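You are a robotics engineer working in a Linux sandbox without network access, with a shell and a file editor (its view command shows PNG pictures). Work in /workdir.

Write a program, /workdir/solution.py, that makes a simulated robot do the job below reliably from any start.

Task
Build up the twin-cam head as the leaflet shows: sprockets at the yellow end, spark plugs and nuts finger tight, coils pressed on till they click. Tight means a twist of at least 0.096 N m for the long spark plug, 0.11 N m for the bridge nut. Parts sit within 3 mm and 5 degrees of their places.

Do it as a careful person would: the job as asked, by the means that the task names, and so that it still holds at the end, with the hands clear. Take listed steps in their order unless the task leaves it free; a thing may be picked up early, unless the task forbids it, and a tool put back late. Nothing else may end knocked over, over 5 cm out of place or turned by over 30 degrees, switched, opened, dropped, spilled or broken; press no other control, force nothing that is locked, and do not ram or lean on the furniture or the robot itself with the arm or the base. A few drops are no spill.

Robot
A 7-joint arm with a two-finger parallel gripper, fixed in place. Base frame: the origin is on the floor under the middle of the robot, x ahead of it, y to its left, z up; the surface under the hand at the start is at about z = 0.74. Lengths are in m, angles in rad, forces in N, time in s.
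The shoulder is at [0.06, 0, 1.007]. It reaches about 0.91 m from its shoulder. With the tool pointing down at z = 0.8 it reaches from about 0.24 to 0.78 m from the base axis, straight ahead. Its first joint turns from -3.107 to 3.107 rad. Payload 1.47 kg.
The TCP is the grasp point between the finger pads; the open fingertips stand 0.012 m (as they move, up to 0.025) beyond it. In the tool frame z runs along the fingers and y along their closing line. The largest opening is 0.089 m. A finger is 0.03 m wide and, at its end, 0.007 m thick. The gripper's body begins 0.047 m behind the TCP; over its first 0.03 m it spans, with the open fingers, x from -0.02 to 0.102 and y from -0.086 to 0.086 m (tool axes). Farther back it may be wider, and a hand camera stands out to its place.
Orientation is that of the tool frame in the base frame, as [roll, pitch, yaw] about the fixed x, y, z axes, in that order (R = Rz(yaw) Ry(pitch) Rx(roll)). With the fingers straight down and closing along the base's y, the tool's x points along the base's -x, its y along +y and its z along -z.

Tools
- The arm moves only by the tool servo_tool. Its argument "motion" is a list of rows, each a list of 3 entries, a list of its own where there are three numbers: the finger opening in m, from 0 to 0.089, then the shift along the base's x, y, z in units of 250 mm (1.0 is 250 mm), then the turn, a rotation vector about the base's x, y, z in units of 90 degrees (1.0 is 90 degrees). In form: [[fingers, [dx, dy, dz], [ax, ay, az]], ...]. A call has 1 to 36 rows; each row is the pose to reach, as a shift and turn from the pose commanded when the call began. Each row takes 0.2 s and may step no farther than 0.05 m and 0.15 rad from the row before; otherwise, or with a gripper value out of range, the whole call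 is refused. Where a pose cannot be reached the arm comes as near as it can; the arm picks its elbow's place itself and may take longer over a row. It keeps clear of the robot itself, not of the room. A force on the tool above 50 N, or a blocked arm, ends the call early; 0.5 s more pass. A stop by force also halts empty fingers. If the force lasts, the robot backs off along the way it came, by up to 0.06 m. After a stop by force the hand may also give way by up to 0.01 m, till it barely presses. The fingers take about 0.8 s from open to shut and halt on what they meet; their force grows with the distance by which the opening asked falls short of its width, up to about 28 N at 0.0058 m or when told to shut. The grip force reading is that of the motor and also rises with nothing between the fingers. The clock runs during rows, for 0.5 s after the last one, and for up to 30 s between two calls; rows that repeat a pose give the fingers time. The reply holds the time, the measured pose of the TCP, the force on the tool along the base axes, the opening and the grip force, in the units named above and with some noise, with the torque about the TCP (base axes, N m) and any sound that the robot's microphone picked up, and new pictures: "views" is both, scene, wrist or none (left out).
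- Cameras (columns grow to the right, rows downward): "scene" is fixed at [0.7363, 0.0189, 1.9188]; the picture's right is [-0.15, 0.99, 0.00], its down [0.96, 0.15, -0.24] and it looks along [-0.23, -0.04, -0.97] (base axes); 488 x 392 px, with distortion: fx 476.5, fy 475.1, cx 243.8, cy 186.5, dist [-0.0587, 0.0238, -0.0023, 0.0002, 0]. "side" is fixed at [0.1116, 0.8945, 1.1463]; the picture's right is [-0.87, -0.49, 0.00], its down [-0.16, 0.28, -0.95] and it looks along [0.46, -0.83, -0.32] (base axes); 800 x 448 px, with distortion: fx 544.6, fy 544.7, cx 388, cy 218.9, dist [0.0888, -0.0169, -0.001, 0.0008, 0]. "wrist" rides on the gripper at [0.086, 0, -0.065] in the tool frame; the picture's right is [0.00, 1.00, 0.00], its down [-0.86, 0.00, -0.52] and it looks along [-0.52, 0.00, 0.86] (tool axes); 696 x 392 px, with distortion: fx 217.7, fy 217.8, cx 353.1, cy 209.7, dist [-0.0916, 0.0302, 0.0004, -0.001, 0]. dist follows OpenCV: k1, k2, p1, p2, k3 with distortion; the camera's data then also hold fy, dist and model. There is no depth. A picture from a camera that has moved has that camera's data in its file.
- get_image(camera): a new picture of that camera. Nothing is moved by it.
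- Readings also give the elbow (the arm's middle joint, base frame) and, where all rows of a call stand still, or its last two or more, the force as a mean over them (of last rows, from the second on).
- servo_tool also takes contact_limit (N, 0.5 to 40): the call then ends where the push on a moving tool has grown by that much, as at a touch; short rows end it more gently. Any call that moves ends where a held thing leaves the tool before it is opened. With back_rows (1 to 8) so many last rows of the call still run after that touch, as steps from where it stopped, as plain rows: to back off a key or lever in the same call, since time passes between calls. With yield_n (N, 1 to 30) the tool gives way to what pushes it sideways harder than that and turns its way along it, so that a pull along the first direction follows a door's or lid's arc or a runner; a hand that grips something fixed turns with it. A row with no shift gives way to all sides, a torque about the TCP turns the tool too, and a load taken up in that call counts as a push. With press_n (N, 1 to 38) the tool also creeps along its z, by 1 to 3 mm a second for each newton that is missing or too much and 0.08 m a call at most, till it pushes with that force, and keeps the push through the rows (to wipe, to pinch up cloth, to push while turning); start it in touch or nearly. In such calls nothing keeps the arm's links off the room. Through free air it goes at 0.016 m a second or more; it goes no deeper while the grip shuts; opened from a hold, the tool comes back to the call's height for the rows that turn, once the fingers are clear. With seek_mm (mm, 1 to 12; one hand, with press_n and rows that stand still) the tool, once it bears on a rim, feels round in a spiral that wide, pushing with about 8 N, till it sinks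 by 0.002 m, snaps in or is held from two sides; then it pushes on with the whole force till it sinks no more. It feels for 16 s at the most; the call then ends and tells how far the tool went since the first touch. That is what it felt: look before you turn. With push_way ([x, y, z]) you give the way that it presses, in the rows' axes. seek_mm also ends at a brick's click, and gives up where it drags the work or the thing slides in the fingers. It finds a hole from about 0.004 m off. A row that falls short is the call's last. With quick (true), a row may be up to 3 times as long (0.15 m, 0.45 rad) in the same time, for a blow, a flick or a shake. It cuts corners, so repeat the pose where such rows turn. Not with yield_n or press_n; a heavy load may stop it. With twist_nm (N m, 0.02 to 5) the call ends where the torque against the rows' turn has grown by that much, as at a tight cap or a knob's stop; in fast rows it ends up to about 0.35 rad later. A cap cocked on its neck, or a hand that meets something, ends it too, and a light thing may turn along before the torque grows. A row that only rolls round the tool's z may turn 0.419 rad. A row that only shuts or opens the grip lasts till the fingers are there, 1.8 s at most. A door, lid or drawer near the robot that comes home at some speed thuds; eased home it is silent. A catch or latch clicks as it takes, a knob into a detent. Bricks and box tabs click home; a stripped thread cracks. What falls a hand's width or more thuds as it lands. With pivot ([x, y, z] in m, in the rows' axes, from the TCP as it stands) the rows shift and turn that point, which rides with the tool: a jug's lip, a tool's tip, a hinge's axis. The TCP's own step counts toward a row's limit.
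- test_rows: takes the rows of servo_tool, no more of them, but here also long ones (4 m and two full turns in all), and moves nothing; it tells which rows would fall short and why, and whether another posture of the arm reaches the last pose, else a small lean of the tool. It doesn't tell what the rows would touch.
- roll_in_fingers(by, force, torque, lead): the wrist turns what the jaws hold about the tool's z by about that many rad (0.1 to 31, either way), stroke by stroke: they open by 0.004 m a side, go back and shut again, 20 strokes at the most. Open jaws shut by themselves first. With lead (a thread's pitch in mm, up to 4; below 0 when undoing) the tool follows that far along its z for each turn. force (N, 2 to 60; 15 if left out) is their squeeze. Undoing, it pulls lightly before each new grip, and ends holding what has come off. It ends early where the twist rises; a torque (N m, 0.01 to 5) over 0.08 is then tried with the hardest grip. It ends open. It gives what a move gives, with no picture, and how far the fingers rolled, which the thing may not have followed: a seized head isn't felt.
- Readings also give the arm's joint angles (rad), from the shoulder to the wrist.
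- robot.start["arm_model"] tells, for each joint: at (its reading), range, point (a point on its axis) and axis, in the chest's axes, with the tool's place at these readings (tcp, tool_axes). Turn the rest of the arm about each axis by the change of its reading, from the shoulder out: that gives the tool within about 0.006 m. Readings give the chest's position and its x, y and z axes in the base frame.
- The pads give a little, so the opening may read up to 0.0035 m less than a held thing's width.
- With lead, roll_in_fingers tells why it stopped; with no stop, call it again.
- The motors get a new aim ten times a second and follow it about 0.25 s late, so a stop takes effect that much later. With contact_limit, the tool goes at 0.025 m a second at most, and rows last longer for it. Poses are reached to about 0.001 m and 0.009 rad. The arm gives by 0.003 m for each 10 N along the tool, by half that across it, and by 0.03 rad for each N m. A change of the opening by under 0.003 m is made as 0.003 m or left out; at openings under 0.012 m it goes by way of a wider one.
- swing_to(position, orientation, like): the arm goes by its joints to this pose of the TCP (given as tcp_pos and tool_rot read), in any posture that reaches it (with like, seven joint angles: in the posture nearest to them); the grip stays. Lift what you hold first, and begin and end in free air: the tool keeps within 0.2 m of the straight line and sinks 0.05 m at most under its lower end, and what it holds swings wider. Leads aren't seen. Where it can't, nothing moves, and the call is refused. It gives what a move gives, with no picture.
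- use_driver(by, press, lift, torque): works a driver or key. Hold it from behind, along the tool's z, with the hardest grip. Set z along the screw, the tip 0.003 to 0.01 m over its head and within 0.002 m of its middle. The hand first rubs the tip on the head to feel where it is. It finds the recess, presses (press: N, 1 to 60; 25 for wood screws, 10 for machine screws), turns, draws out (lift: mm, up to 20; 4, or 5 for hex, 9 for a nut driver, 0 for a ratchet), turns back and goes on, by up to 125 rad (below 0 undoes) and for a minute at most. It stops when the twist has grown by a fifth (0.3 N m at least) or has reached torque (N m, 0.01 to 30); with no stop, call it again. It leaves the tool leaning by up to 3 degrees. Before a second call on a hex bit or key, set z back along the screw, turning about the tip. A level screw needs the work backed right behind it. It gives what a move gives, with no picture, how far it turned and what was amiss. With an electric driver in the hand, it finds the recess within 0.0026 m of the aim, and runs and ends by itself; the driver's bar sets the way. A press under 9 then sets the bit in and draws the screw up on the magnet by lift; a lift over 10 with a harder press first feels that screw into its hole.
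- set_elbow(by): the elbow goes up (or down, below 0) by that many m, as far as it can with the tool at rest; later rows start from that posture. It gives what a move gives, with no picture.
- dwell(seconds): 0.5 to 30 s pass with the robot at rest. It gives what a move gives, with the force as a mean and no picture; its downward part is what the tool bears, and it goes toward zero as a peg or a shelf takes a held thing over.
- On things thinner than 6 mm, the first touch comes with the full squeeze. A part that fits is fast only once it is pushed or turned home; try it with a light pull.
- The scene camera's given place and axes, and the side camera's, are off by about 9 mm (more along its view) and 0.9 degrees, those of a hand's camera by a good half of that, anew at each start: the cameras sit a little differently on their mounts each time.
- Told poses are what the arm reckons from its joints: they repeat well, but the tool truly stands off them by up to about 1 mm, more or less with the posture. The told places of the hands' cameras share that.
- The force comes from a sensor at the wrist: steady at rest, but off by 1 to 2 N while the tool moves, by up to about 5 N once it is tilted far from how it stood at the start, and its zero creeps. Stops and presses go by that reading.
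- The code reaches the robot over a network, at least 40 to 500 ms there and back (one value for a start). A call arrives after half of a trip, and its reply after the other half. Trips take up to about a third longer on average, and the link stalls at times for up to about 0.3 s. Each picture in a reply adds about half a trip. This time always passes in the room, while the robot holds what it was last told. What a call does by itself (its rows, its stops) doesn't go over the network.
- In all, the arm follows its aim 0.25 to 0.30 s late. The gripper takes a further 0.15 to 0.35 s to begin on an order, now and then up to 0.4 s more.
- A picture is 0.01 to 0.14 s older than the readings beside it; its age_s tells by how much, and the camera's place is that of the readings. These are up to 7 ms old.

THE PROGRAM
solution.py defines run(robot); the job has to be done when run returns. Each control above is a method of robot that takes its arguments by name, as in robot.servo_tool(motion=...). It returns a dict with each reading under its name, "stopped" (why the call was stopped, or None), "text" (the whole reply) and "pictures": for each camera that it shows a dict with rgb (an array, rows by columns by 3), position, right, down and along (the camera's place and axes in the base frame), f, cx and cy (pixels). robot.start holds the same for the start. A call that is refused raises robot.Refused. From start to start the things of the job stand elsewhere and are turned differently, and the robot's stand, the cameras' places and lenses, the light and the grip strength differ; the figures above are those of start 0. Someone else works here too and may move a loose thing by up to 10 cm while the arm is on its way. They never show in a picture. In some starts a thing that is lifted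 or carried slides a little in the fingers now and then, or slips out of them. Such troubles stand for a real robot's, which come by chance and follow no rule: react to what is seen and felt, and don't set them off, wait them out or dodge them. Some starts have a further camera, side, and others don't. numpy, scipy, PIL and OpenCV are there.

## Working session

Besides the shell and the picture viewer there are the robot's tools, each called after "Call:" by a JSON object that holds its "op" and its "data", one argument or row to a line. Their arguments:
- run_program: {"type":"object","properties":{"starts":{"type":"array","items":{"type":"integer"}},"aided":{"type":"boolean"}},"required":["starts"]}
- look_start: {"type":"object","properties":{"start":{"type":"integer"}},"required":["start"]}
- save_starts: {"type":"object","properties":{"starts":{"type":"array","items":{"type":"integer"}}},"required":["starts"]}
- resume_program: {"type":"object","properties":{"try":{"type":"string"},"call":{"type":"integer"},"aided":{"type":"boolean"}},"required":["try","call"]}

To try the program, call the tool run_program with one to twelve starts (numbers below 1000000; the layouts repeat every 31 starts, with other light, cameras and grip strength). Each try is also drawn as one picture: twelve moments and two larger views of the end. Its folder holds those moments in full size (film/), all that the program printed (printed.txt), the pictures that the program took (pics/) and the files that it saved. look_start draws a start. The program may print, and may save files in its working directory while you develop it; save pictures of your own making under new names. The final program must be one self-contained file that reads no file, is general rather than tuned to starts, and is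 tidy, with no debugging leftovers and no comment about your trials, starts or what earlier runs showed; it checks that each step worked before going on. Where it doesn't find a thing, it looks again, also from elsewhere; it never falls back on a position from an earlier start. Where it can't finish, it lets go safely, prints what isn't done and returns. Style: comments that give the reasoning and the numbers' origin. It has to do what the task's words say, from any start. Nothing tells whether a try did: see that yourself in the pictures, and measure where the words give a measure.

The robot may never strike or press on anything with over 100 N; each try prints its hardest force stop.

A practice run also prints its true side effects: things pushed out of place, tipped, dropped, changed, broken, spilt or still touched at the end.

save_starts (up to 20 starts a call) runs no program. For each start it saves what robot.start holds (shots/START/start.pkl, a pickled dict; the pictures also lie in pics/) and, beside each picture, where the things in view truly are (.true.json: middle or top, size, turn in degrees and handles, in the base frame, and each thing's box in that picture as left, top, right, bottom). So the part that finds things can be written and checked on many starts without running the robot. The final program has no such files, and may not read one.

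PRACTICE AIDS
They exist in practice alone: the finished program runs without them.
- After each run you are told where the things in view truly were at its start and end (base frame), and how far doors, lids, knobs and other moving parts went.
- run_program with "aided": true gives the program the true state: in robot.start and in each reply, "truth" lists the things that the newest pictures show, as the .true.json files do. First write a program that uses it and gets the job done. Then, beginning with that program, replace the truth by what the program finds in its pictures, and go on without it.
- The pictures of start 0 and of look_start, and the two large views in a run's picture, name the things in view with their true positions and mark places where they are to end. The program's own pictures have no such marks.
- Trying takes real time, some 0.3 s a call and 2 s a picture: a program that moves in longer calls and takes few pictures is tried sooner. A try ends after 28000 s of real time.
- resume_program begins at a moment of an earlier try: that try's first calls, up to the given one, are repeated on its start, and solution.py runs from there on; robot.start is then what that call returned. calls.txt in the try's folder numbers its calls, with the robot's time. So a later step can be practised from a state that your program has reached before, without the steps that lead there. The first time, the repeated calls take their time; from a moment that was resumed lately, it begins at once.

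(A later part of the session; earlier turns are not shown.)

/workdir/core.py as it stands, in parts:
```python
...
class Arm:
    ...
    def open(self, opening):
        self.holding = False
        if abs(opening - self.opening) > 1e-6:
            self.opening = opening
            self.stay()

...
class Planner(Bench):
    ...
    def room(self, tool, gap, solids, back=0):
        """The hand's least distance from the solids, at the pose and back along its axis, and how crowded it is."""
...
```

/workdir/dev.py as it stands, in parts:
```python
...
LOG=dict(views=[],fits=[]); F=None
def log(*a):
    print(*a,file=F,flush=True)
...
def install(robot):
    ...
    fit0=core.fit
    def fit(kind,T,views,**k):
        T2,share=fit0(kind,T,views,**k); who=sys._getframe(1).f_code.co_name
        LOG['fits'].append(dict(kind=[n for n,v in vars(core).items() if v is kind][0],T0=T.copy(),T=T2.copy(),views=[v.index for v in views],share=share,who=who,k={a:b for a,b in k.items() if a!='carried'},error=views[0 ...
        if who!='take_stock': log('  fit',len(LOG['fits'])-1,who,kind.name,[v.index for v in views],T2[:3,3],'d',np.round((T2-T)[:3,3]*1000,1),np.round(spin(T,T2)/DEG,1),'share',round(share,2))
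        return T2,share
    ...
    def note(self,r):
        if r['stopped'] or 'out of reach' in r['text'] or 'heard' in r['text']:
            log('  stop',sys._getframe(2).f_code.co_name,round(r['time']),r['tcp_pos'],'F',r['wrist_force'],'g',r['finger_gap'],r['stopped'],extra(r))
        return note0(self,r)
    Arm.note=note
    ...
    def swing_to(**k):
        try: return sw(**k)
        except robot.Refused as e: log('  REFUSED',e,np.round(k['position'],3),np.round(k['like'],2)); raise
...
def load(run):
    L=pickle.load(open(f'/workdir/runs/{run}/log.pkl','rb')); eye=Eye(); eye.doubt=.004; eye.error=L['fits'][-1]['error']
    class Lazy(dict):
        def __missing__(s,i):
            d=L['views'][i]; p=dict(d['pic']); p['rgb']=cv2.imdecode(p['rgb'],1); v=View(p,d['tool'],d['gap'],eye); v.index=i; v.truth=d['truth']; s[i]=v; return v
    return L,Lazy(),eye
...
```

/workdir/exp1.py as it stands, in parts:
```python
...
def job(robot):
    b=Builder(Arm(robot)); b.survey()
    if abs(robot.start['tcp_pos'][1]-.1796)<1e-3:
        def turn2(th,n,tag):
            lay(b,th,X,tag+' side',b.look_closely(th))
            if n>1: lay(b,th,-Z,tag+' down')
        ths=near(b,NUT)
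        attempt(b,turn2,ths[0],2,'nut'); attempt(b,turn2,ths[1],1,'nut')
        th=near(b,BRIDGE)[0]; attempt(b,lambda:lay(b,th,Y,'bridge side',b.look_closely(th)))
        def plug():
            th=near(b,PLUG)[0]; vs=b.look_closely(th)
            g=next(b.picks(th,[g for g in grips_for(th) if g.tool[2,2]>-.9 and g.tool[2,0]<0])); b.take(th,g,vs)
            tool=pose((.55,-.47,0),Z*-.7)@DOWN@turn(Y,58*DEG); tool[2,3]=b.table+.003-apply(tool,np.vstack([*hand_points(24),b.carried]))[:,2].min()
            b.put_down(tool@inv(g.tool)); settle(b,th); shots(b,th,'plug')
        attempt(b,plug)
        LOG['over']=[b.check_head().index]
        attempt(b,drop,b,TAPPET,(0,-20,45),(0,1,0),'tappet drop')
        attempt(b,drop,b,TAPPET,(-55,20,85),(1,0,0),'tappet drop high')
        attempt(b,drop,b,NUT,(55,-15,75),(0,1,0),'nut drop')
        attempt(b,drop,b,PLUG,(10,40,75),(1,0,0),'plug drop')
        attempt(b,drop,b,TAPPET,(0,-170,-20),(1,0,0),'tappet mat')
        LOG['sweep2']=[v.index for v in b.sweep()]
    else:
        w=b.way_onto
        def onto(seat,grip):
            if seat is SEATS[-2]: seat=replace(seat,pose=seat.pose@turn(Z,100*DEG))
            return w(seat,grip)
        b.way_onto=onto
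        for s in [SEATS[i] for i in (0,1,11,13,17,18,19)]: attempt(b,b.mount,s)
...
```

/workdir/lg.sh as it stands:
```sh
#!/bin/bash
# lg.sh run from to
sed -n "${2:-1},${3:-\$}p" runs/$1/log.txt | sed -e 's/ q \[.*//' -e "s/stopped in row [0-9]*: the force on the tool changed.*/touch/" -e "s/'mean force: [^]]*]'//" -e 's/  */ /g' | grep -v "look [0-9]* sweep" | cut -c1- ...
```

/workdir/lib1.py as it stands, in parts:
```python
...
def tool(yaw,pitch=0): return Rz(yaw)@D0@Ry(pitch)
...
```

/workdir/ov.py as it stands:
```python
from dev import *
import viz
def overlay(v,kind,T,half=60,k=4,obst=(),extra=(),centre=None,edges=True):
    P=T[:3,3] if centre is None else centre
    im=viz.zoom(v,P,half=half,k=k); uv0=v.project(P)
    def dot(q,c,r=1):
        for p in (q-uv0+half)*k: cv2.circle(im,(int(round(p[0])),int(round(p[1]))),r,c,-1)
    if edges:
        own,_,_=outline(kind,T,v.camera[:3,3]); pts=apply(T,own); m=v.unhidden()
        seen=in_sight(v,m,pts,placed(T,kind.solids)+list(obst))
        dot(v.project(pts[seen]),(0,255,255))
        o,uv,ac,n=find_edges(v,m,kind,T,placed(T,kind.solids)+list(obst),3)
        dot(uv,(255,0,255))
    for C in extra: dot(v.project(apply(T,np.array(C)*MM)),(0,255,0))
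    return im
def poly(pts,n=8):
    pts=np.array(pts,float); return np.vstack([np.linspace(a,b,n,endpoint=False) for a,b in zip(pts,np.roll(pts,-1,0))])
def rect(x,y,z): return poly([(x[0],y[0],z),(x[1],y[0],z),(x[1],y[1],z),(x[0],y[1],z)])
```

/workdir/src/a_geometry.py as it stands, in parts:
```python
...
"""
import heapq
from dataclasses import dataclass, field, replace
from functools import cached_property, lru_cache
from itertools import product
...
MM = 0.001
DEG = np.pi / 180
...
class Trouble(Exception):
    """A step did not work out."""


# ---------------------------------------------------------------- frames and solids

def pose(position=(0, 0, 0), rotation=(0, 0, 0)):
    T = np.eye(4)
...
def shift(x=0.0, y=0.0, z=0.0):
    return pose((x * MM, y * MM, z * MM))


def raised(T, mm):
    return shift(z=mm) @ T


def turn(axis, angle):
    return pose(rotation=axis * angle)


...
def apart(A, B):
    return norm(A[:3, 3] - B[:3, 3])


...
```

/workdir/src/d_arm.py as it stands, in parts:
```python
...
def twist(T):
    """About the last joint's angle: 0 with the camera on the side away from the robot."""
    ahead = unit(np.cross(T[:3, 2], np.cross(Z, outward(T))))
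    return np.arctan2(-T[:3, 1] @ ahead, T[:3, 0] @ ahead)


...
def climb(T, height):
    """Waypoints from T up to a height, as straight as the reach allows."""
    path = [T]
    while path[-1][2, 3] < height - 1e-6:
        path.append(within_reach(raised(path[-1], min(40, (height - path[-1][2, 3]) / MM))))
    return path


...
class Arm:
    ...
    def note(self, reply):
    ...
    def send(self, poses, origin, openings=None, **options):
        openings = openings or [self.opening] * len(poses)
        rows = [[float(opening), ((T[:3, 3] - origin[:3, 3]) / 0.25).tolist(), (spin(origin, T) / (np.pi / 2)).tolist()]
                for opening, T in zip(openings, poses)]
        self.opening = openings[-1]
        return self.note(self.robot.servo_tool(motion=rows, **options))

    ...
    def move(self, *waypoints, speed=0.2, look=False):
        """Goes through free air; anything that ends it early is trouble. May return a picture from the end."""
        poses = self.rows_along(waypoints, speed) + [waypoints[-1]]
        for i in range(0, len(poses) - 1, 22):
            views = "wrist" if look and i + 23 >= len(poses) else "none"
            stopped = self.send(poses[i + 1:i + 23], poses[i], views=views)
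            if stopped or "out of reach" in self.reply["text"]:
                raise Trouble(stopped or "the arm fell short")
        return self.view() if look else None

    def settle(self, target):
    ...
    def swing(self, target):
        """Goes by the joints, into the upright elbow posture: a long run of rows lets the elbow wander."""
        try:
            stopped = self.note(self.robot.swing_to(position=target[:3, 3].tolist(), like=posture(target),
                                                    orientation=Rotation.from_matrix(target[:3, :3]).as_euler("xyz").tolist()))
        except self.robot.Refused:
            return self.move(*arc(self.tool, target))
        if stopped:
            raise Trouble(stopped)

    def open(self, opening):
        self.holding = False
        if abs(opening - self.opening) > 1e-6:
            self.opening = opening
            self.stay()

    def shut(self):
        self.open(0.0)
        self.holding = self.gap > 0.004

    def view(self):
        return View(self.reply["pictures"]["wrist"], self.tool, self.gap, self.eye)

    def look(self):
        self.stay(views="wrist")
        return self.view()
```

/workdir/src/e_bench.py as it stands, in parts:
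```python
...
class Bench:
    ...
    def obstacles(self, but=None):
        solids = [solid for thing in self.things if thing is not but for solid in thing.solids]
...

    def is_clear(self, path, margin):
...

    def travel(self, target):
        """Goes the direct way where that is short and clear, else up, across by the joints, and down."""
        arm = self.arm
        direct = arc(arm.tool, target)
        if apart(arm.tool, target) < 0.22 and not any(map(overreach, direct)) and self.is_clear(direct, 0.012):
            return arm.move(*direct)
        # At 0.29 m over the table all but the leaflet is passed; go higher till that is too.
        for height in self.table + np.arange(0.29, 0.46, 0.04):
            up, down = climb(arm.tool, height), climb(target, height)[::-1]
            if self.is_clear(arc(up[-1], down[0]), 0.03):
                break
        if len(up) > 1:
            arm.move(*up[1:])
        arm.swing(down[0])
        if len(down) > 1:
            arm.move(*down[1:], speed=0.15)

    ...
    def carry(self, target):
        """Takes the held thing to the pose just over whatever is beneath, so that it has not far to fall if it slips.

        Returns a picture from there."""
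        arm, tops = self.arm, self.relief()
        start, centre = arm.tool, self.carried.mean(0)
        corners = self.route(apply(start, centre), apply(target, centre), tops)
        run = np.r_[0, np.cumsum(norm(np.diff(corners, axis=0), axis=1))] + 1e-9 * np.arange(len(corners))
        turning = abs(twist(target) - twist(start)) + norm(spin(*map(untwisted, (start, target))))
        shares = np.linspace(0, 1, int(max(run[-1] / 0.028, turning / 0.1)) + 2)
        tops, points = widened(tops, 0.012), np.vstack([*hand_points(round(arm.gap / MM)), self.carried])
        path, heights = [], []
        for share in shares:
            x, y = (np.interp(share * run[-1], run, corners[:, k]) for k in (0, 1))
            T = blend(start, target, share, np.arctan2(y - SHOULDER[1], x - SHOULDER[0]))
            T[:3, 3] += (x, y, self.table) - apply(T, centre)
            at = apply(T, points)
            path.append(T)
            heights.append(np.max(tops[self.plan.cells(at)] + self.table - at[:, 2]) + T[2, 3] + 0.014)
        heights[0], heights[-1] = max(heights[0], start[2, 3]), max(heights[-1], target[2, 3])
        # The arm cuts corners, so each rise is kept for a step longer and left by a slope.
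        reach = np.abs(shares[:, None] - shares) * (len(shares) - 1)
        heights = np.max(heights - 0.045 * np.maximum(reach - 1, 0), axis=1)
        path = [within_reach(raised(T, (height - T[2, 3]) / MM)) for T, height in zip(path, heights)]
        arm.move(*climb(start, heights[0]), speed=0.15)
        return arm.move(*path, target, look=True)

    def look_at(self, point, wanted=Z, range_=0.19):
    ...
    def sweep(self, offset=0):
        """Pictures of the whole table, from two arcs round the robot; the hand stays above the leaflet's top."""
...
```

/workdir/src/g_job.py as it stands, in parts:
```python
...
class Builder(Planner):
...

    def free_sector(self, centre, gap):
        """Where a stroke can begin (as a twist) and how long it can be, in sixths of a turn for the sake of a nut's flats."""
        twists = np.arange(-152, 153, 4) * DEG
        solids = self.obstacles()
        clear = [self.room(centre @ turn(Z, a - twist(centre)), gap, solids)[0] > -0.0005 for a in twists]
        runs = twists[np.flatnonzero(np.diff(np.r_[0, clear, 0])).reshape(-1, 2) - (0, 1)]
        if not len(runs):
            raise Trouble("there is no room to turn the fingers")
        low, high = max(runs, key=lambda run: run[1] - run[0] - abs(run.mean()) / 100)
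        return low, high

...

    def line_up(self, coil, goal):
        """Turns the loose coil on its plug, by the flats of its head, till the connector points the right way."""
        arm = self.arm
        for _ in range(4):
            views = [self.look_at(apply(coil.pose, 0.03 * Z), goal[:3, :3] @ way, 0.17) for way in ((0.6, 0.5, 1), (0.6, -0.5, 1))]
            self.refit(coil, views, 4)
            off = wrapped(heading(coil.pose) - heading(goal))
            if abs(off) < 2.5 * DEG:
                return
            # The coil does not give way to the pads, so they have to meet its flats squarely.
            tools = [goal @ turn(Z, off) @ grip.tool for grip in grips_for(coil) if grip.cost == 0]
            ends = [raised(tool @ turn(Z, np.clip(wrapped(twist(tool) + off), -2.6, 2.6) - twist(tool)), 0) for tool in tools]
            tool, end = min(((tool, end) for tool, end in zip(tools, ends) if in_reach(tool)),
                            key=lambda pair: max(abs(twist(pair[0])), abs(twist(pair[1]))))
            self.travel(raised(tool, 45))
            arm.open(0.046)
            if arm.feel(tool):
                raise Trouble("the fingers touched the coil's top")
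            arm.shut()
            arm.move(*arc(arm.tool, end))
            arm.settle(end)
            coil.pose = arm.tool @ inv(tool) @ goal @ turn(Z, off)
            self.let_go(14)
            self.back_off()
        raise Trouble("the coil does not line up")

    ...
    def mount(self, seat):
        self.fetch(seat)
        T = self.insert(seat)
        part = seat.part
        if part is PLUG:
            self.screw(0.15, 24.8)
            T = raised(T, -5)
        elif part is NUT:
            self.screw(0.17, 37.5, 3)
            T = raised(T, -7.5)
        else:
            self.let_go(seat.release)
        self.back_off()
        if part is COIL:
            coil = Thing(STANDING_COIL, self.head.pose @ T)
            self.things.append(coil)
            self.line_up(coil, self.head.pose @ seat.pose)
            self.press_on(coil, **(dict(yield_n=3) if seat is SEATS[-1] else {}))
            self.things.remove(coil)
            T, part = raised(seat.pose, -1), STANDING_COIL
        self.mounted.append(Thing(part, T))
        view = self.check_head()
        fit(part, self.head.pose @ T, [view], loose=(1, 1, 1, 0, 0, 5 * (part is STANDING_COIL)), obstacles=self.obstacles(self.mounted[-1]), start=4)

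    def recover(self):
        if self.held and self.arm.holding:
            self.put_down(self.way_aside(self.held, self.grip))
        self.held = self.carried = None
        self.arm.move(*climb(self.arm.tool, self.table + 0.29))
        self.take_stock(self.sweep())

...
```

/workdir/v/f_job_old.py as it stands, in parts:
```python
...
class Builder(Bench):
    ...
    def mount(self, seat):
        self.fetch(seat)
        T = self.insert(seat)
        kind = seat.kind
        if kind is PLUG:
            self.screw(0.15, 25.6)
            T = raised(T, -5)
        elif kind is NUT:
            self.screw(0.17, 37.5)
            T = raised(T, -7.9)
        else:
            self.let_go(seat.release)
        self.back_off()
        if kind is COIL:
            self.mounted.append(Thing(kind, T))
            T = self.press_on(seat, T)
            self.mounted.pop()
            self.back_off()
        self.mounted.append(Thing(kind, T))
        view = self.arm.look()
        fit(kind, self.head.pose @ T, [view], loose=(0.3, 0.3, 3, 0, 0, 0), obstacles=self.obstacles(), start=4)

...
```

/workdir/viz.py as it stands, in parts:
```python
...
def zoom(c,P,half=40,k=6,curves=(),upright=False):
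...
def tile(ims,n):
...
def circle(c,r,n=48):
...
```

Call:
{"op": "run_program", "data": {
  "starts": [0,1],
  "aided": true
}}

```text
start 0: the program crashed; ended at 251 s after 133 calls; force stops 0; side effects: none; picture: runs/016_start0/film.png
truly, at the start (base frame, m): bucket tappet middle [0.533, 0.255, 0.753], turned 155.0 degrees; bucket tappet middle [0.596, 0.421, 0.753], turned -119.0 degrees; bucket tappet middle [0.74, 0.245, 0.753], turned -10.0 degrees; bucket tappet middle [0.521, 0.437, 0.753], turned -101.0 degrees; bucket tappet middle [0.749, 0.332, 0.753], turned 41.0 degrees; bucket tappet middle [0.398, -0.013, 0.753], turned -34.0 degrees; bucket tappet middle [0.724, 0.45, 0.753], turned 107.0 degrees; bucket tappet middle [0.696, -0.037, 0.753], turned 117.0 degrees; inlet camshaft middle [0.614, -0.33, 0.783], turned -90.0 degrees; exhaust camshaft middle [0.704, -0.321, 0.783], turned -90.0 degrees; cam bridge middle [0.437, 0.123, 0.752], turned -106.0 degrees; cam bridge middle [0.476, 0.196, 0.752], turned 80.0 degrees; long spark plug middle [0.461, -0.213, 0.788], turned -101.0 degrees; long spark plug middle [0.45, -0.272, 0.788], turned -101.0 degrees; pencil coil middle [0.362, -0.318, 0.76], turned -170.0 degrees; pencil coil middle [0.418, -0.45, 0.762], turned -63.0 degrees
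truly, at the end (base frame, m): bucket tappet middle [0.533, 0.255, 0.753], turned 155.0 degrees; bucket tappet middle [0.596, 0.421, 0.753], turned -119.0 degrees; bucket tappet middle [0.74, 0.245, 0.753], turned -10.0 degrees; bucket tappet middle [0.521, 0.437, 0.753], turned -101.0 degrees; bucket tappet middle [0.749, 0.332, 0.753], turned 41.0 degrees; bucket tappet middle [0.398, -0.013, 0.753], turned -34.0 degrees; bucket tappet middle [0.724, 0.45, 0.753], turned 107.0 degrees; bucket tappet middle [0.696, -0.037, 0.753], turned 117.0 degrees; inlet camshaft middle [0.614, -0.33, 0.783], turned -90.0 degrees; exhaust camshaft middle [0.704, -0.321, 0.783], turned -90.0 degrees; cam bridge middle [0.437, 0.123, 0.752], turned -106.0 degrees; cam bridge middle [0.472, 0.225, 0.752], turned 167.0 degrees; long spark plug middle [0.461, -0.213, 0.788], turned -101.0 degrees; long spark plug middle [0.45, -0.272, 0.788], turned -101.0 degrees; pencil coil middle [0.362, -0.318, 0.76], turned -170.0 degrees; pencil coil middle [0.418, -0.45, 0.762], turned -63.0 degrees
Traceback (most recent call last):
  File "/workdir/exp1.py", line 25, in attempt
    try: f(*a)
         ~^^^^
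  File "/workdir/exp1.py", line 45, in <lambda>
    th=near(b,BRIDGE)[0]; attempt(b,lambda:lay(b,th,Y,'bridge side',b.look_closely(th)))
                                           ~~~^^^^^^^^^^^^^^^^^^^^^^^^^^^^^^^^^^^^^^^^^
  File "/workdir/exp1.py", line 23, in lay
    b.take(th,grip,views); b.put_down(goal); settle(b,th); shots(b,th,tag)
                                                           ~~~~~^^^^^^^^^^
  File "/workdir/exp1.py", line 19, in shots
    vs=[v]+[b.look_at(th.pose[:3,3],Z+.7*np.array([np.cos(a),np.sin(a),0]),.15) for a in (bearing(th.pose)+np.array([.6,2.2,-1.6][:n]))]
            ~~~~~~~~~^^^^^^^^^^^^^^^^^^^^^^^^^^^^^^^^^^^^^^^^^^^^^^^^^^^^^^^^^^
  File "/workdir/core.py", line 972, in look_at
    self.travel(T)
    ~~~~~~~~~~~^^^
  File "/workdir/core.py", line 895, in travel
    return arm.move(*direct)
           ~~~~~~~~^^^^^^^^^
  File "/workdir/core.py", line 811, in move
    raise Trouble(stopped or "the arm fell short")
core.Trouble: the arm fell short

During handling of the above exception, another exception occurred:

Traceback (most recent call last):
  File "/workdir/exp1.py", line 66, in run
    def run(robot): main(robot,job)
                    ~~~~^^^^^^^^^^^
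  File "/workdir/dev.py", line 81, in main
    try: (job or core.run)(robot)
         ~~~~~~~~~~~~~~~~~^^^^^^^
  File "/workdir/exp1.py", line 45, in job
    th=near(b,BRIDGE)[0]; attempt(b,lambda:lay(b,th,Y,'bridge side',b.look_closely(th)))
                          ~~~~~~~^^^^^^^^^^^^^^^^^^^^^^^^^^^^^^^^^^^^^^^^^^^^^^^^^^^^^^^
  File "/workdir/exp1.py", line 27, in attempt
    log('!! TROUBLE',e); b.held=b.carried=None; b.arm.holding=False; b.arm.move(*climb(b.arm.tool,1.03))
                                                                     ~~~~~~~~~~^^^^^^^^^^^^^^^^^^^^^^^^^
  File "/workdir/core.py", line 811, in move
    raise Trouble(stopped or "the arm fell short")
core.Trouble: the arm fell short

start 1: the program crashed; ended at 658 s after 222 calls; force stops 0; side effects: none; picture: runs/016_start1/film.png
truly, at the start (base frame, m): bucket tappet middle [0.371, 0.338, 0.753], turned -77.0 degrees; bucket tappet middle [0.709, 0.154, 0.753], turned -45.0 degrees; bucket tappet middle [0.698, 0.011, 0.753], turned -105.0 degrees; bucket tappet middle [0.467, 0.156, 0.753], turned -4.0 degrees; bucket tappet middle [0.329, 0.176, 0.753], turned -127.0 degrees; bucket tappet middle [0.717, 0.424, 0.753], turned 92.0 degrees; bucket tappet middle [0.347, 0.425, 0.753], turned -121.0 degrees; bucket tappet middle [0.633, 0.48, 0.753], turned 103.0 degrees; inlet camshaft middle [0.503, -0.357, 0.783], turned -89.0 degrees; exhaust camshaft middle [0.676, -0.405, 0.768], turned 140.0 degrees; cam bridge middle [0.388, 0.045, 0.752], turned -168.0 degrees; cam bridge middle [0.434, 0.265, 0.752], turned -83.0 degrees; long spark plug middle [0.376, -0.191, 0.788], turned -86.0 degrees; long spark plug middle [0.379, -0.251, 0.788], turned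 -86.0 degrees; pencil coil middle [0.377, -0.318, 0.799], turned -86.0 degrees; pencil coil middle [0.325, -0.395, 0.754], turned 58.0 degrees
truly, at the end (base frame, m): bucket tappet middle [0.371, 0.338, 0.753], turned -77.0 degrees; bucket tappet middle [0.709, 0.154, 0.753], turned -45.0 degrees; bucket tappet middle [0.698, 0.011, 0.753], turned -105.0 degrees; bucket tappet middle [0.467, 0.156, 0.753], turned -4.0 degrees; bucket tappet middle [0.329, 0.176, 0.753], turned -127.0 degrees; bucket tappet middle [0.717, 0.424, 0.753], turned 92.0 degrees; bucket tappet middle [0.347, 0.425, 0.753], turned -121.0 degrees; bucket tappet middle [0.633, 0.48, 0.753], turned 103.0 degrees; inlet camshaft middle [0.503, -0.357, 0.783], turned -89.0 degrees; exhaust camshaft middle [0.565, -0.01, 0.847], turned -90.0 degrees; cam bridge middle [0.388, 0.045, 0.752], turned -168.0 degrees; cam bridge middle [0.52, -0.092, 0.86], turned -90.0 degrees; long spark plug middle [0.52, 0.04, 0.848], turned -50.0 degrees; long spark plug middle [0.52, -0.04, 0.848], turned -50.0 degrees; pencil coil middle [0.377, -0.318, 0.799], turned -86.0 degrees; pencil coil middle [0.325, -0.395, 0.754], turned 58.0 degrees
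Traceback (most recent call last):
  File "/workdir/exp1.py", line 66, in run
    def run(robot): main(robot,job)
                    ~~~~^^^^^^^^^^^
  File "/workdir/dev.py", line 81, in main
    try: (job or core.run)(robot)
         ~~~~~~~~~~~~~~~~~^^^^^^^
  File "/workdir/exp1.py", line 65, in job
    for s in [SEATS[i] for i in (0,1,11,13,17,18,19)]: attempt(b,b.mount,s)
                                                       ~~~~~~~^^^^^^^^^^^^^
  File "/workdir/exp1.py", line 25, in attempt
    try: f(*a)
         ~^^^^
  File "/workdir/dev.py", line 67, in g
    try: r=f(self,*a,**k)
           ~^^^^^^^^^^^^^
  File "/workdir/core.py", line 1469, in mount
    self.fetch(seat)
    ~~~~~~~~~~^^^^^^
  File "/workdir/core.py", line 1348, in fetch
    views = self.look_closely(thing)
  File "/workdir/core.py", line 1284, in look_closely
    self.refit(thing, views, 8)
    ~~~~~~~~~~^^^^^^^^^^^^^^^^^
  File "/workdir/core.py", line 1294, in refit
    thing.pose = fit(thing.kind, thing.pose, views, (3, 3, 3, 1, 1, 10), obstacles=self.obstacles(thing), start=reach)[0]
                 ~~~^^^^^^^^^^^^^^^^^^^^^^^^^^^^^^^^^^^^^^^^^^^^^^^^^^^^^^^^^^^^^^^^^^^^^^^^^^^^^^^^^^^^^^^^^^^^^^^^^^
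TypeError: install.<locals>.fit() takes 3 positional arguments but 4 were given
```

```bash
cd /workdir && sed -n '35,200p' runs/016_start0/log.txt | cut -c1-420 | sed -e "s/stopped in row [0-9]*: the force on the tool changed.*/touch/" | tail -32; ./lg.sh 016_start1 | tail -28
```

```text
FALLEN nut down [0.4232 0.4025 0.7474] [-0. -0. -1.] [25, 26, 27, 28]
  look 29 look_closely 172 [0.4791 0.3    0.827 ] q [ 0.67  0.22  0.    2.5   0.24 -0.12 -0.2 ]
  fit 42 refit nut [29] [0.5117 0.323  0.7472] d [-0.3 -0.6 -0.1] [0. 0. 0.] share 0.88
missing 30.000000000000004
>> take nut [0.5117 0.323  0.7472] z[ 0. -0. -1.] twist 35 mounts False 172
  look 30 take 177 [0.5219 0.3234 0.8288] q [ 0.96  0.5  -0.39  1.82  0.24  0.86  0.45]
  fit 43 take nut [30] [0.5122 0.323  0.7471] d [ 0.5  0.  -0.1] [0. 0. 0.] share 0.76
  fit 44 take nut [29, 30] [0.5119 0.323  0.747 ] d [ 0.2 -0.  -0.2] [0. 0. 0.] share 0.83
   shut  [0.5209 0.323  0.7691] gap 0.0144 F [0.2, -0.5, 0.1] T [0.08, 0.03, 0.01]  ['mean force: [0.08, -0.41, 0.0]']
>> put_down  185
  look 31 carry 191 [0.4766 0.3369 0.7831] q [ 0.4   0.77  0.3   2.49  0.05 -1.14 -0.23]
  stop feel 193 [0.4766, 0.3378, 0.7695] F [0.3, -0.1, 0.2] g 0.0144 touch
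  look 32 shots 200 [0.4563 0.3209 0.8272] q [ 0.71  0.21  0.06  2.51  0.43 -0.13 -0.36]
  look 33 shots 203 [0.4624 0.3374 0.809 ] q [ 1.33  0.43 -0.6   2.1   0.11  0.61 -0.04]
  look 34 shots 206 [0.4202 0.3286 0.8208] q [ 2.06  0.63 -1.17  2.66 -0.02 -0.36  0.18]
  look 35 shots 211 [0.4576 0.3334 0.8063] q [ 1.33  0.35 -0.59  2.3   0.48  0.29  0.89]
FALLEN nut side [0.4805 0.339  0.7474] [-0.779 -0.627  0.   ] [32, 33, 34, 35]
  look 36 look_closely 214 [0.4399 0.1776 0.8324] q [ 1.   -0.04 -0.49  2.84  0.27 -0.21 -0.22]
  fit 45 refit bridge [36] [0.4759 0.1954 0.7528] d [-0.7  0.7  0.3] [0. 0. 0.] share 0.9
missing 14.0
>> take bridge [0.4759 0.1954 0.7528] z[ 0.04  0.26 -0.97] twist 35 mounts False 214
  look 37 take 220 [0.4723 0.1741 0.8359] q [ 1.01  0.1  -0.68  2.4   0.53  0.6   0.08]
  fit 46 take bridge [37] [0.4765 0.1948 0.7529] d [ 0.6 -0.6  0. ] [ 0.   0.  -0.2] share 0.81
  fit 47 take bridge [36, 37] [0.4762 0.1949 0.7528] d [ 0.3 -0.5 -0.1] [ 0.   0.  -0.1] share 0.77
   shut  [0.4748 0.189  0.7782] gap 0.0196 F [0.3, 0.2, 1.2] T [0.08, 0.07, 0.01]  ['mean force: [0.15, 0.16, 0.51]']
>> put_down  228
  look 38 carry 237 [0.436  0.237  0.7954] q [ 1.62  0.37 -0.71  2.5  -1.66  0.75  1.22]
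  look 39 shots 249 [0.4234 0.2094 0.8295] q [ 0.45  0.07 -0.09  2.43 -2.44 -0.13  2.31]
truth {'name': 'cam bridge', 'centre': [0.472, 0.225, 0.752], 'size': [0.018, 0.16, 0.025], 'yaw': 167.0, 'tilt': 0, 'foot_top_z': [0.74, 0.765]}
  stop move 250 [0.4233, 0.2092, 0.8293] F [0.0, -0.1, -0.1] g 0.0888 None ["out of reach, approached as far as the arm can: row 1 (row 1: the arm can't take that pose from this posture; short by 0.009 m and 0.122 rad)"]
!! TROUBLE the arm fell short
  stop move 251 [0.4236, 0.2084, 0.8405] F [0.0, -0.4, 0.0] g 0.0888 None ["out of reach, approached as far as the arm can: row 2 (row 2: the arm can't take that pose from this posture; short by 0.009 m and 0.0 rad)"]
 look 39 check_head 438 [0.4795 0.0007 0.9613]
 fit 58 check_head head [39] [0.5197 0.0003 0.8215] d [-0.4 -0.1 -0.1] [ 0. 0. -0.] share 0.96
 fit 59 mount bridge [39] [ 0.5199 -0.0916 0.8603] d [-0.3 0. 0.3] [0. 0. 0.] share 0.82
 real 39
>> mount nut [0.092 0.0685 0.0632] 438
 look 40 look_closely 447 [0.4293 0.3353 0.8271]
 fit 60 refit nut [40] [0.4594 0.3611 0.7474] d [-0.4 -0.3 -0.1] [0. 0. 0.] share 0.9
>> take nut [0.4594 0.3611 0.7474] z[ 0. -0. -1.] twist -18 mounts True 447
 look 41 take 453 [0.4589 0.3613 0.8314]
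 fit 61 take nut [41] [0.46 0.3614 0.7473] d [ 0.7 0.3 -0.1] [0. 0. 0.] share 0.93
 fit 62 take nut [40, 41] [0.4597 0.3611 0.7471] d [ 0.4 0. -0.3] [0. 0. 0.] share 0.88
 shut [0.4594 0.3616 0.7712] gap 0.0131 F [-0.3, -0.4, 0.6] T [0.11, -0.05, 0.0] []
 look 42 carry 471 [ 0.589 -0.092 0.9224]
 fit 63 check_grip nut [42] [ 0.589 -0.0919 0.8977] d [-0.1 0. -0.7] [0.2 0.3 0. ] share 1.0
 stop feel 474 [0.589, -0.0913, 0.9091] F [0.1, -0.4, -1.1] g 0.0131 touch
 insert [ 0.589 -0.0913 0.9091] gap 0.0131 F [0.1, -0.4, -1.1] T [0.09, -0.09, 0.01] []
 stop screw 495 [0.5905, -0.0905, 0.9123] F [-0.3, -1.1, 0.8] g 0.0 stopped in row 20: the held thing left the tool; the commanded pose is now the measured one []
 stop g 630 [0.5887, -0.0913, 0.9041] F [0.1, -0.3, -0.2] g 0.023 the twist at the wrist rose to the torque asked for [, 'fingers rolled: 0.82', 'strokes: 2']
 screw [ 0.5887 -0.0913 0.9041] gap 0.023 F [0.1, -0.3, -0.2] T [0.07, 0.01, 0.0] 44.44090200511467 [, 'fingers rolled: 0.82', 'strokes: 2']
 look 43 check_head 638 [ 0.4795 -0.0001 0.9609]
 fit 64 check_head head [43] [0.5199 0.0003 0.8214] d [-0.2 -0.1 -0.1] [ 0. 0. -0.1] share 0.97
 fit 65 mount nut [43] [ 0.589 -0.0918 0.8773] d [ 0.4 -0.2 0.1] [0. 0. 0.] share 0.6
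 real 215
>> mount coil [-0.04 0. 0.0745] 638
 look 44 look_closely 646 [ 0.3759 -0.251 0.8621]
 look 45 look_closely 649 [ 0.3472 -0.239 0.8655]
 look 46 look_closely 658 [ 0.3564 -0.362 0.8947]
 fit 66 refit coil [44, 45, 46] [ 0.3838 -0.3176 0.7995] d [-0.8 -0.3 -2.2] [ 0.1 -0.3 0. ] share 0.79
```

```bash
cd /workdir && grep FALLEN runs/016_start0/log.txt; cat > t6.py <<'EOF'
from ov import *
L,V,eye=load('016_start0')
ims=[]
for f in L['fallen']:
    for i in f['views']: ims.append(viz.zoom(V[i],f['pose'][:3,3],half=22,k=6))
ims+=[cv2.resize(V[i].rgb[:,152:544,::-1],(264,264)) for i in (20,31,38,39)]
cv2.imwrite('v/a.png',viz.tile(ims,4))
EOF
python t6.py
```

```text
FALLEN nut side [0.4235 0.4027 0.7474] [-0.6731 -0.7396  0.    ] [20, 21, 22, 23]
FALLEN nut down [0.4232 0.4025 0.7474] [-0. -0. -1.] [25, 26, 27, 28]
FALLEN nut side [0.4805 0.339  0.7474] [-0.779 -0.627  0.   ] [32, 33, 34, 35]
```

View /workdir/v/a.png

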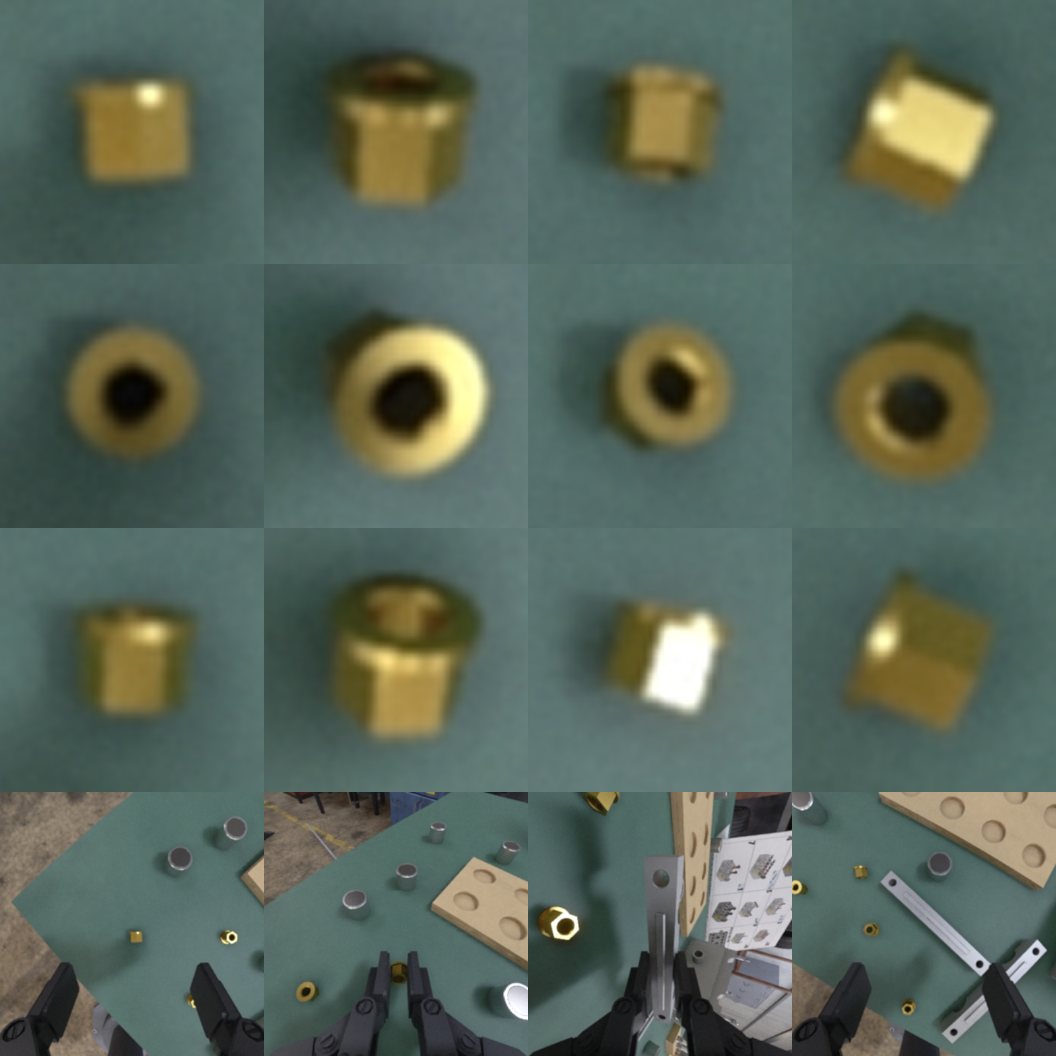

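```bash
cd /workdir && grep -n -B4 -A3 "left the tool" runs/014_start0/log.txt | cut -c1-190; grep -l "left the tool" runs/*/log.txt runs/*/printed.txt; grep -h check_grip runs/014_start0/log.txt | cut -c1-150
```

```text
268-  fit 136 take tappet [72] [0.7236 0.4499 0.7537] d [-0.1 -0.   0.1] [0. 0. 0.] share 0.98
269-  fit 137 take tappet [71, 72] [0.7237 0.4499 0.7538] d [-0.1 -0.   0.1] [0. 0. 0.] share 0.95
270-   shut  [0.7128 0.444  0.7772] gap 0.0276 F [0.0, 0.2, 1.1] T [0.09, -0.08, 0.07]  ['mean force: [-0.21, -0.18, 0.01]']
271->> put_down  862
272:  stop travel 868 [0.4359, 0.3724, 1.0308] F [0.0, -0.4, -0.7] g 0.0 the held thing left the tool; the commanded pose is now the measured one ['heard: thud']
273-!! TROUBLE mount it slipped out of the fingers
274->> recover  868
275-  look 73 sweep 874 [0.3614 0.4474 1.0502] q [ 0.83 -0.16  0.14  2.19  0.04  0.57 -0.03]
--
304-  look 84 take 920 [0.4613 0.3694 0.8422] q [ 0.67  0.4   0.08  1.89 -0.04  0.86 -0.02]
305-  fit 165 take tappet [84] [0.4616 0.3688 0.7537] d [ 0.6 -0.5  0. ] [0. 0. 0.] share 0.69
306-  fit 166 take tappet [83, 84] [0.4612 0.3692 0.7536] d [ 0.2 -0.1 -0.1] [0. 0. 0.] share 0.79
307-   shut  [0.4614 0.3686 0.7826] gap 0.028 F [-0.2, -0.4, -0.5] T [0.04, -0.04, 0.01]  ['mean force: [-0.13, -0.4, -0.49]']
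308:  stop move 931 [0.4615, 0.369, 0.9449] F [-0.3, 0.0, -0.6] g 0.0 stopped in row 7: the held thing left the tool; the commanded pose is now the measured one ['heard: thud']
309-!! TROUBLE mount it slipped out of the fingers
310->> recover  931
311-  look 85 sweep 938 [0.3617 0.4472 1.0501] q [ 0.75 -0.16  0.22  2.19  0.06  0.57 -0.04]
--
478-  look 132 take 1972 [0.5113 0.3232 0.831 ] q [ 0.63  0.44 -0.01  1.86  0.    0.84  0.1 ]
479-  fit 241 take nut [132] [0.5119 0.3231 0.7407] d [ 0.5  0.  -0. ] [0. 0. 0.] share 0.76
480-  fit 242 take nut [131, 132] [0.5115 0.3231 0.7406] d [ 0.2 -0.  -0.2] [0. 0. 0.] share 0.66
481-   shut  [0.5116 0.3232 0.7704] gap 0.0144 F [0.1, 0.0, -0.5] T [0.04, 0.03, 0.01]  ['mean force: [0.17, -0.19, -0.51]']
482:  stop travel 1986 [0.6458, -0.0137, 1.0312] F [0.9, -3.4, -0.4] g 0.0 the held thing left the tool; the commanded pose is now the measured one ['heard: thud, thud, thud']
483-!! TROUBLE mount it slipped out of the fingers
484->> recover  1986
485-  look 133 sweep 1991 [ 0.3622 -0.4478  1.0505] q [-0.93 -0.16 -0.04  2.18 -0.02  0.57  0.01]
runs/014_start0/log.txt
runs/016_start1/log.txt
runs/006_start0/printed.txt
runs/008_start0/printed.txt
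  fit 45 check_grip spark plug [19] [ 0.5698 -0.011   0.9149] d [-0.3  0.   0.7] [0. 0. 0.] share 0.17
  fit 51 check_grip spark plug [23] [ 0.5686 -0.0911  0.9136] d [-0.2  0.   0.3] [ 0.1  0.3 -0. ] share 0.17
  fit 57 check_grip tappet [27] [ 0.5235 -0.0288  0.8558] d [-0.5  0.  -0.2] [-0.  -0.9 -0. ] share 0.85
  fit 63 check_grip tappet [31] [ 0.6148 -0.0289  0.8565] d [-0.1  0.1 -0.2] [-0.  -1.4  0. ] share 0.56
  fit 69 check_grip tappet [35] [ 0.524  -0.0726  0.8561] d [-0.7 -0.   0.1] [ 0.  -1.3  0. ] share 0.91
  fit 75 check_grip tappet [39] [ 0.6144 -0.072   0.8558] d [-0.   0.1 -0.3] [-0.  -1.7 -0. ] share 0.55
  fit 115 check_grip tappet [57] [0.5245 0.0081 0.8564] d [ 0.1  0.2 -0.2] [-0.8 -0.2  0. ] share 0.66
  fit 124 check_grip tappet [63] [0.615  0.0076 0.8558] d [ 0.   0.5 -0.7] [ 1.3 -0.4  0. ] share 0.56
  fit 133 check_grip tappet [69] [ 0.5249 -0.1092  0.8563] d [-0.  -0.3  0.1] [ 1.3 -0.4 -0. ] share 0.68
  fit 196 check_grip tappet [97] [ 0.615  -0.1087  0.8564] d [-0.  -0.1  0.7] [ 1.5  0.4 -0. ] share 0.59
  fit 202 check_grip inlet camshaft [103] [ 0.5251 -0.05    0.8849] d [-0.1 -0.2  0.3] [ 0.1 -0.   0. ] share 0.84
  fit 208 check_grip exhaust camshaft [109] [ 0.615  -0.051   0.8839] d [ 0.1  0.4 -0.2] [ 0. -0.  0.] share 0.78
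  fit 214 check_grip bridge [113] [0.5711 0.0421 0.9155] d [ 1.1 -0.1  0.4] [-0.  -1.4  0. ] share 0.77
  fit 220 check_grip bridge [117] [ 0.5701 -0.144   0.9138] d [-0.3  0.1 -0.8] [0.  0.1 0. ] share 0.67
  fit 226 check_grip nut [121] [0.5012 0.0413 0.9043] d [-0.1 -0.   0.1] [-0.   1.3  0. ] share 1.0
  fit 232 check_grip nut [125] [0.6377 0.0428 0.904 ] d [-0.2  0.1  0.1] [0.  1.9 0. ] share 1.0
  fit 238 check_grip nut [129] [ 0.5011 -0.144   0.9021] d [ 0.6 -0.5 -1.7] [0.1 0.1 0. ] share 0.92
```

```bash
cd /workdir && python - <<'EOF'
import pickle
s=pickle.load(open('shots/0/start.pkl','rb'))
m=s['arm_model']; print(m.keys() if hasattr(m,'keys') else type(m))
for j in m['joints']: print(j)
EOF
cat > t6.py <<'EOF'
from ov import *
L,V,eye=load('016_start1')
print([(i,d['who']) for i,d in enumerate(L['views'])][17:30])
ims=[]
for f in L['fits']:
    if f['kind']=='PLUG' and f['who'] in('check_grip','take') and len(f['views'])==1:
        ex=[viz.circle((0,0,z),r,24) for z,r in ((-41,7),(-24,7),(-24,9.4),(-3,9.4))]
        ims.append(overlay(V[f['views'][0]],PLUG,f['T'],half=60,k=3,extra=ex if len(ims)<2 else (),edges=False))
cv2.imwrite('v/a.png',viz.tile(ims,4))
EOF
python t6.py
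```

```text
dict_keys(['at', 'range', 'point', 'axis', 'slides', 'tcp', 'tool_axes'])
[(17, 'look_closely'), (18, 'take'), (19, 'carry'), (20, 'check_head'), (21, 'look_closely'), (22, 'take'), (23, 'carry'), (24, 'check_head'), (25, 'look_closely'), (26, 'look_closely'), (27, 'look_closely'), (28, 'take'), (29, 'carry')]Traceback (most recent call last):
  File "<stdin>", line 4, in <module>
KeyError: 'joints'
```

View /workdir/v/a.png

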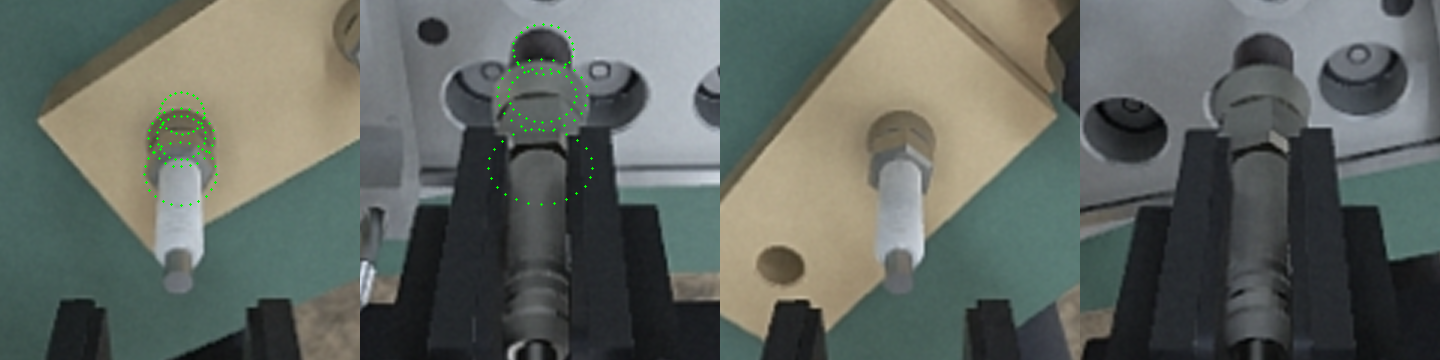

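```bash
cd /workdir && python - <<'EOF'
import pickle
s=pickle.load(open('shots/0/start.pkl','rb')); print(s['arm_model']['range'])
def sub(path,a,b):
    s=open(path).read(); assert s.count(a)==1,(path,a,s.count(a)); open(path,'w').write(s.replace(a,b))
sub('src/a_geometry.py','''    """A step did not work out."""
''','''    """A step did not work out."""


class Short(Trouble):
    """The arm could not take a pose from the posture it was in."""
''')
sub('src/a_geometry.py','import heapq\n','import heapq\nfrom contextlib import suppress\n')
sub('src/d_arm.py','''            if stopped or "out of reach" in self.reply["text"]:
                raise Trouble(stopped or "the arm fell short")
        return self.view() if look else None
''','''            if stopped:
                raise Trouble(stopped)
            if "out of reach" in self.reply["text"]:
                raise Short("the arm fell short")
        return self.view() if look else None

    def rise(self, height):
        """Goes up. A wrist that has wandered to a joint's end does not follow rows, and is unwound by a swing."""
        path = climb(self.tool, height)
        if len(path) > 1:
            try:
                self.move(*path[1:])
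            except Short:
                self.swing(path[-1])
''')
sub('src/e_bench.py','''        if apart(arm.tool, target) < 0.22 and not any(map(overreach, direct)) and self.is_clear(direct, 0.012):
            return arm.move(*direct)
''','''        wandered = abs(arm.reply["joint angles"][4]) > 1.1
        if apart(arm.tool, target) < 0.22 and not wandered and not any(map(overreach, direct)) and self.is_clear(direct, 0.012):
            with suppress(Short):
                return arm.move(*direct)
''')
sub('src/e_bench.py','''        if len(up) > 1:
            arm.move(*up[1:])
        arm.swing''','''        arm.rise(height)
        arm.swing''')
sub('src/e_bench.py','''        arm.move(*climb(start, heights[0]), speed=0.15)
        return arm.move(*path, target, look=True)
''','''        with suppress(Short):
            arm.move(*climb(start, heights[0]), speed=0.15)
            return arm.move(*path, target, look=True)
        self.travel(target)
        return arm.look()
''')
s=open('src/g_job.py').read()
a=s.index('    def free_sector('); b=s.index('    def line_up(')
s=s[:a]+'''    def free_sector(self, centre, gap, offsets):
        """The longest stroke round the centre that meets nothing: the hand's offset from it, and the twists at both ends.

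        Beside a sprocket the fingers' corners pass only if the nut sits off their middle."""
        twists, solids, strokes = np.arange(-152, 153, 4) * DEG, self.obstacles(), []
        for offset in offsets:
            clear = [self.room(centre @ turn(Z, a - twist(centre)) @ shift(x=offset), gap, solids)[0] > -0.0005 for a in twists]
            strokes += [(offset, *ends) for ends in twists[np.flatnonzero(np.diff(np.r_[0, clear, 0])).reshape(-1, 2) - (0, 1)]]
        if not strokes:
            raise Trouble("there is no room to turn the fingers")
        return max(strokes, key=lambda s: s[2] - s[1] - abs(s[1] + s[2]) / 200 - abs(s[0]) / 10)

    def screw(self, torque, expected):
        """Rolls the held plug or nut down its thread (both have a pitch of 1.25 mm) till the twist is reached."""
        arm, gap = self.arm, self.grip.width + 6
        self.held = self.carried = None
        arm.holding = False
        top, rolled = arm.tool.copy(), 0.0

        def at(angle, rolled, offset=0):
            return raised(top, -min(rolled, expected) * 1.25 / (2 * np.pi)) @ turn(Z, angle - twist(top)) @ shift(x=offset)

        sectors = [self.free_sector(at(0, expected), gap, offsets) for offsets in ((0,), (0, 4, -4))]
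        while rolled < 1.5 * expected:
            is_quick = rolled < expected - 2.5
            offset, low, high = sectors[is_quick]
            now = twist(arm.tool)
            first = low + (now - low) % (np.pi / 3)     # the pads meet a nut's flats again
            if high - first < 0.7:
                first = low
            stroke = min(high - first, expected - 1.8 - rolled if is_quick else 9)
            back = [at(a, rolled, offset) for a in np.linspace(now, first, int(abs(now - first) / 0.4) + 2)[1:]]
            poses, openings = [arm.tool] + back + back[-1:], [gap * MM] * (len(back) + 2)
            if is_quick:
                ahead = [at(first + a, rolled + a, offset) for a in np.linspace(0, stroke, int(stroke / 0.4) + 2)]
                stopped = arm.send(poses + ahead + ahead[-1:], arm.tool, openings + [0] * (len(ahead) + 1), quick=True)
                rolled += stroke
            else:
                arm.send(poses, arm.tool, openings, quick=True)
                stopped = arm.note(arm.robot.roll_in_fingers(by=float(stroke if stroke < 2.7 else 12), lead=1.25, torque=torque))
                arm.opening = arm.gap
                rolled += float(arm.reply["fingers rolled"])
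                if stopped and "torque" in stopped:
                    return rolled
        raise Trouble("the thread does not come tight")

'''+s[b:]
open('src/g_job.py','w').write(s)
sub('src/g_job.py','self.screw(0.17, 37.5, 3)','self.screw(0.17, 37.5)')
sub('src/g_job.py','views, (3, 3, 3, 1, 1, 10), obst','views, loose=(3, 3, 3, 1, 1, 10), obst')
sub('src/g_job.py','self.arm.move(*climb(self.arm.tool, self.table + 0.29))','self.arm.rise(self.table + 0.29)')
sub('exp1.py','b.arm.move(*climb(b.arm.tool,1.03))','b.arm.rise(1.03)')
s=open('exp1.py').read()
a=s.index("        def turn2("); b=s.index("        def plug():")
s=s[:a]+s[b:]
s=s.replace("(0,1,11,13,17,18,19)","(0,1,11,13,17,18,19)")
s=s.replace("""        LOG['sweep2']=[v.index for v in b.sweep()]
""","""        LOG['sweep2']=[v.index for v in b.sweep()]
        T=pickle.load(open('/workdir/runs/016_start0/log.pkl','rb'))['views'][39]['tool']
        b.travel(raised(T,60))
        b.arm.note(robot.swing_to(position=T[:3,3].tolist(),orientation=Rotation.from_matrix(T[:3,:3]).as_euler('xyz').tolist(),like=[0.45,0.07,-0.09,2.43,-2.44,-0.13,2.31]))
        log(b.arm.reply['joint angles']); b.arm.rise(1.03); log(b.arm.reply['joint angles'],b.arm.tool[:3,3])
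""")
open('exp1.py','w').write(s)
sub('dev.py',"""    def fit(kind,T,views,**k):
""","""    def fit(kind,T,views,loose=None,**k):
        k['loose']=loose
""")
sub('dev.py',"""        return note0(self,r)""","""        elif sys._getframe(2).f_code.co_name=='screw': log('   stroke',round(r['time']),r['tcp_pos'],'F',r['wrist_force'],'T',r['ft_torque'],'g',r['finger_gap'])
        return note0(self,r)""")
EOF
./build.sh; python -c "import exp1"; grep -h "^   screw" runs/016_start1/log.txt | cut -c1-150
```

```text
[[-3.05433, 3.05433], [-2.02458, 2.05949], [-3.05433, 3.05433], [-0.05236, 3.15905], [-3.05433, 3.05433], [-1.65806, 3.10669], [-3.05433, 3.05433]]
   screw  [0.5199 0.0401 0.875 ] gap 0.0173 F [-0.2, -0.2, 0.4] T [0.05, -0.04, 0.0] 24.7645974429399 ['mean force: [-0.24, -0.19, 0.19]', 'fingers ro
   screw  [ 0.5192 -0.0392  0.876 ] gap 0.0163 F [-0.4, -0.1, 0.1] T [0.03, -0.06, -0.01] 24.67000493731558 ['mean force: [-0.33, -0.09, -0.04]', 'fin
   screw  [ 0.5887 -0.0913  0.9041] gap 0.023 F [0.1, -0.3, -0.2] T [0.07, 0.01, 0.0] 44.44090200511467 ['mean force: [0.02, -0.26, -0.09]', 'fingers 
```

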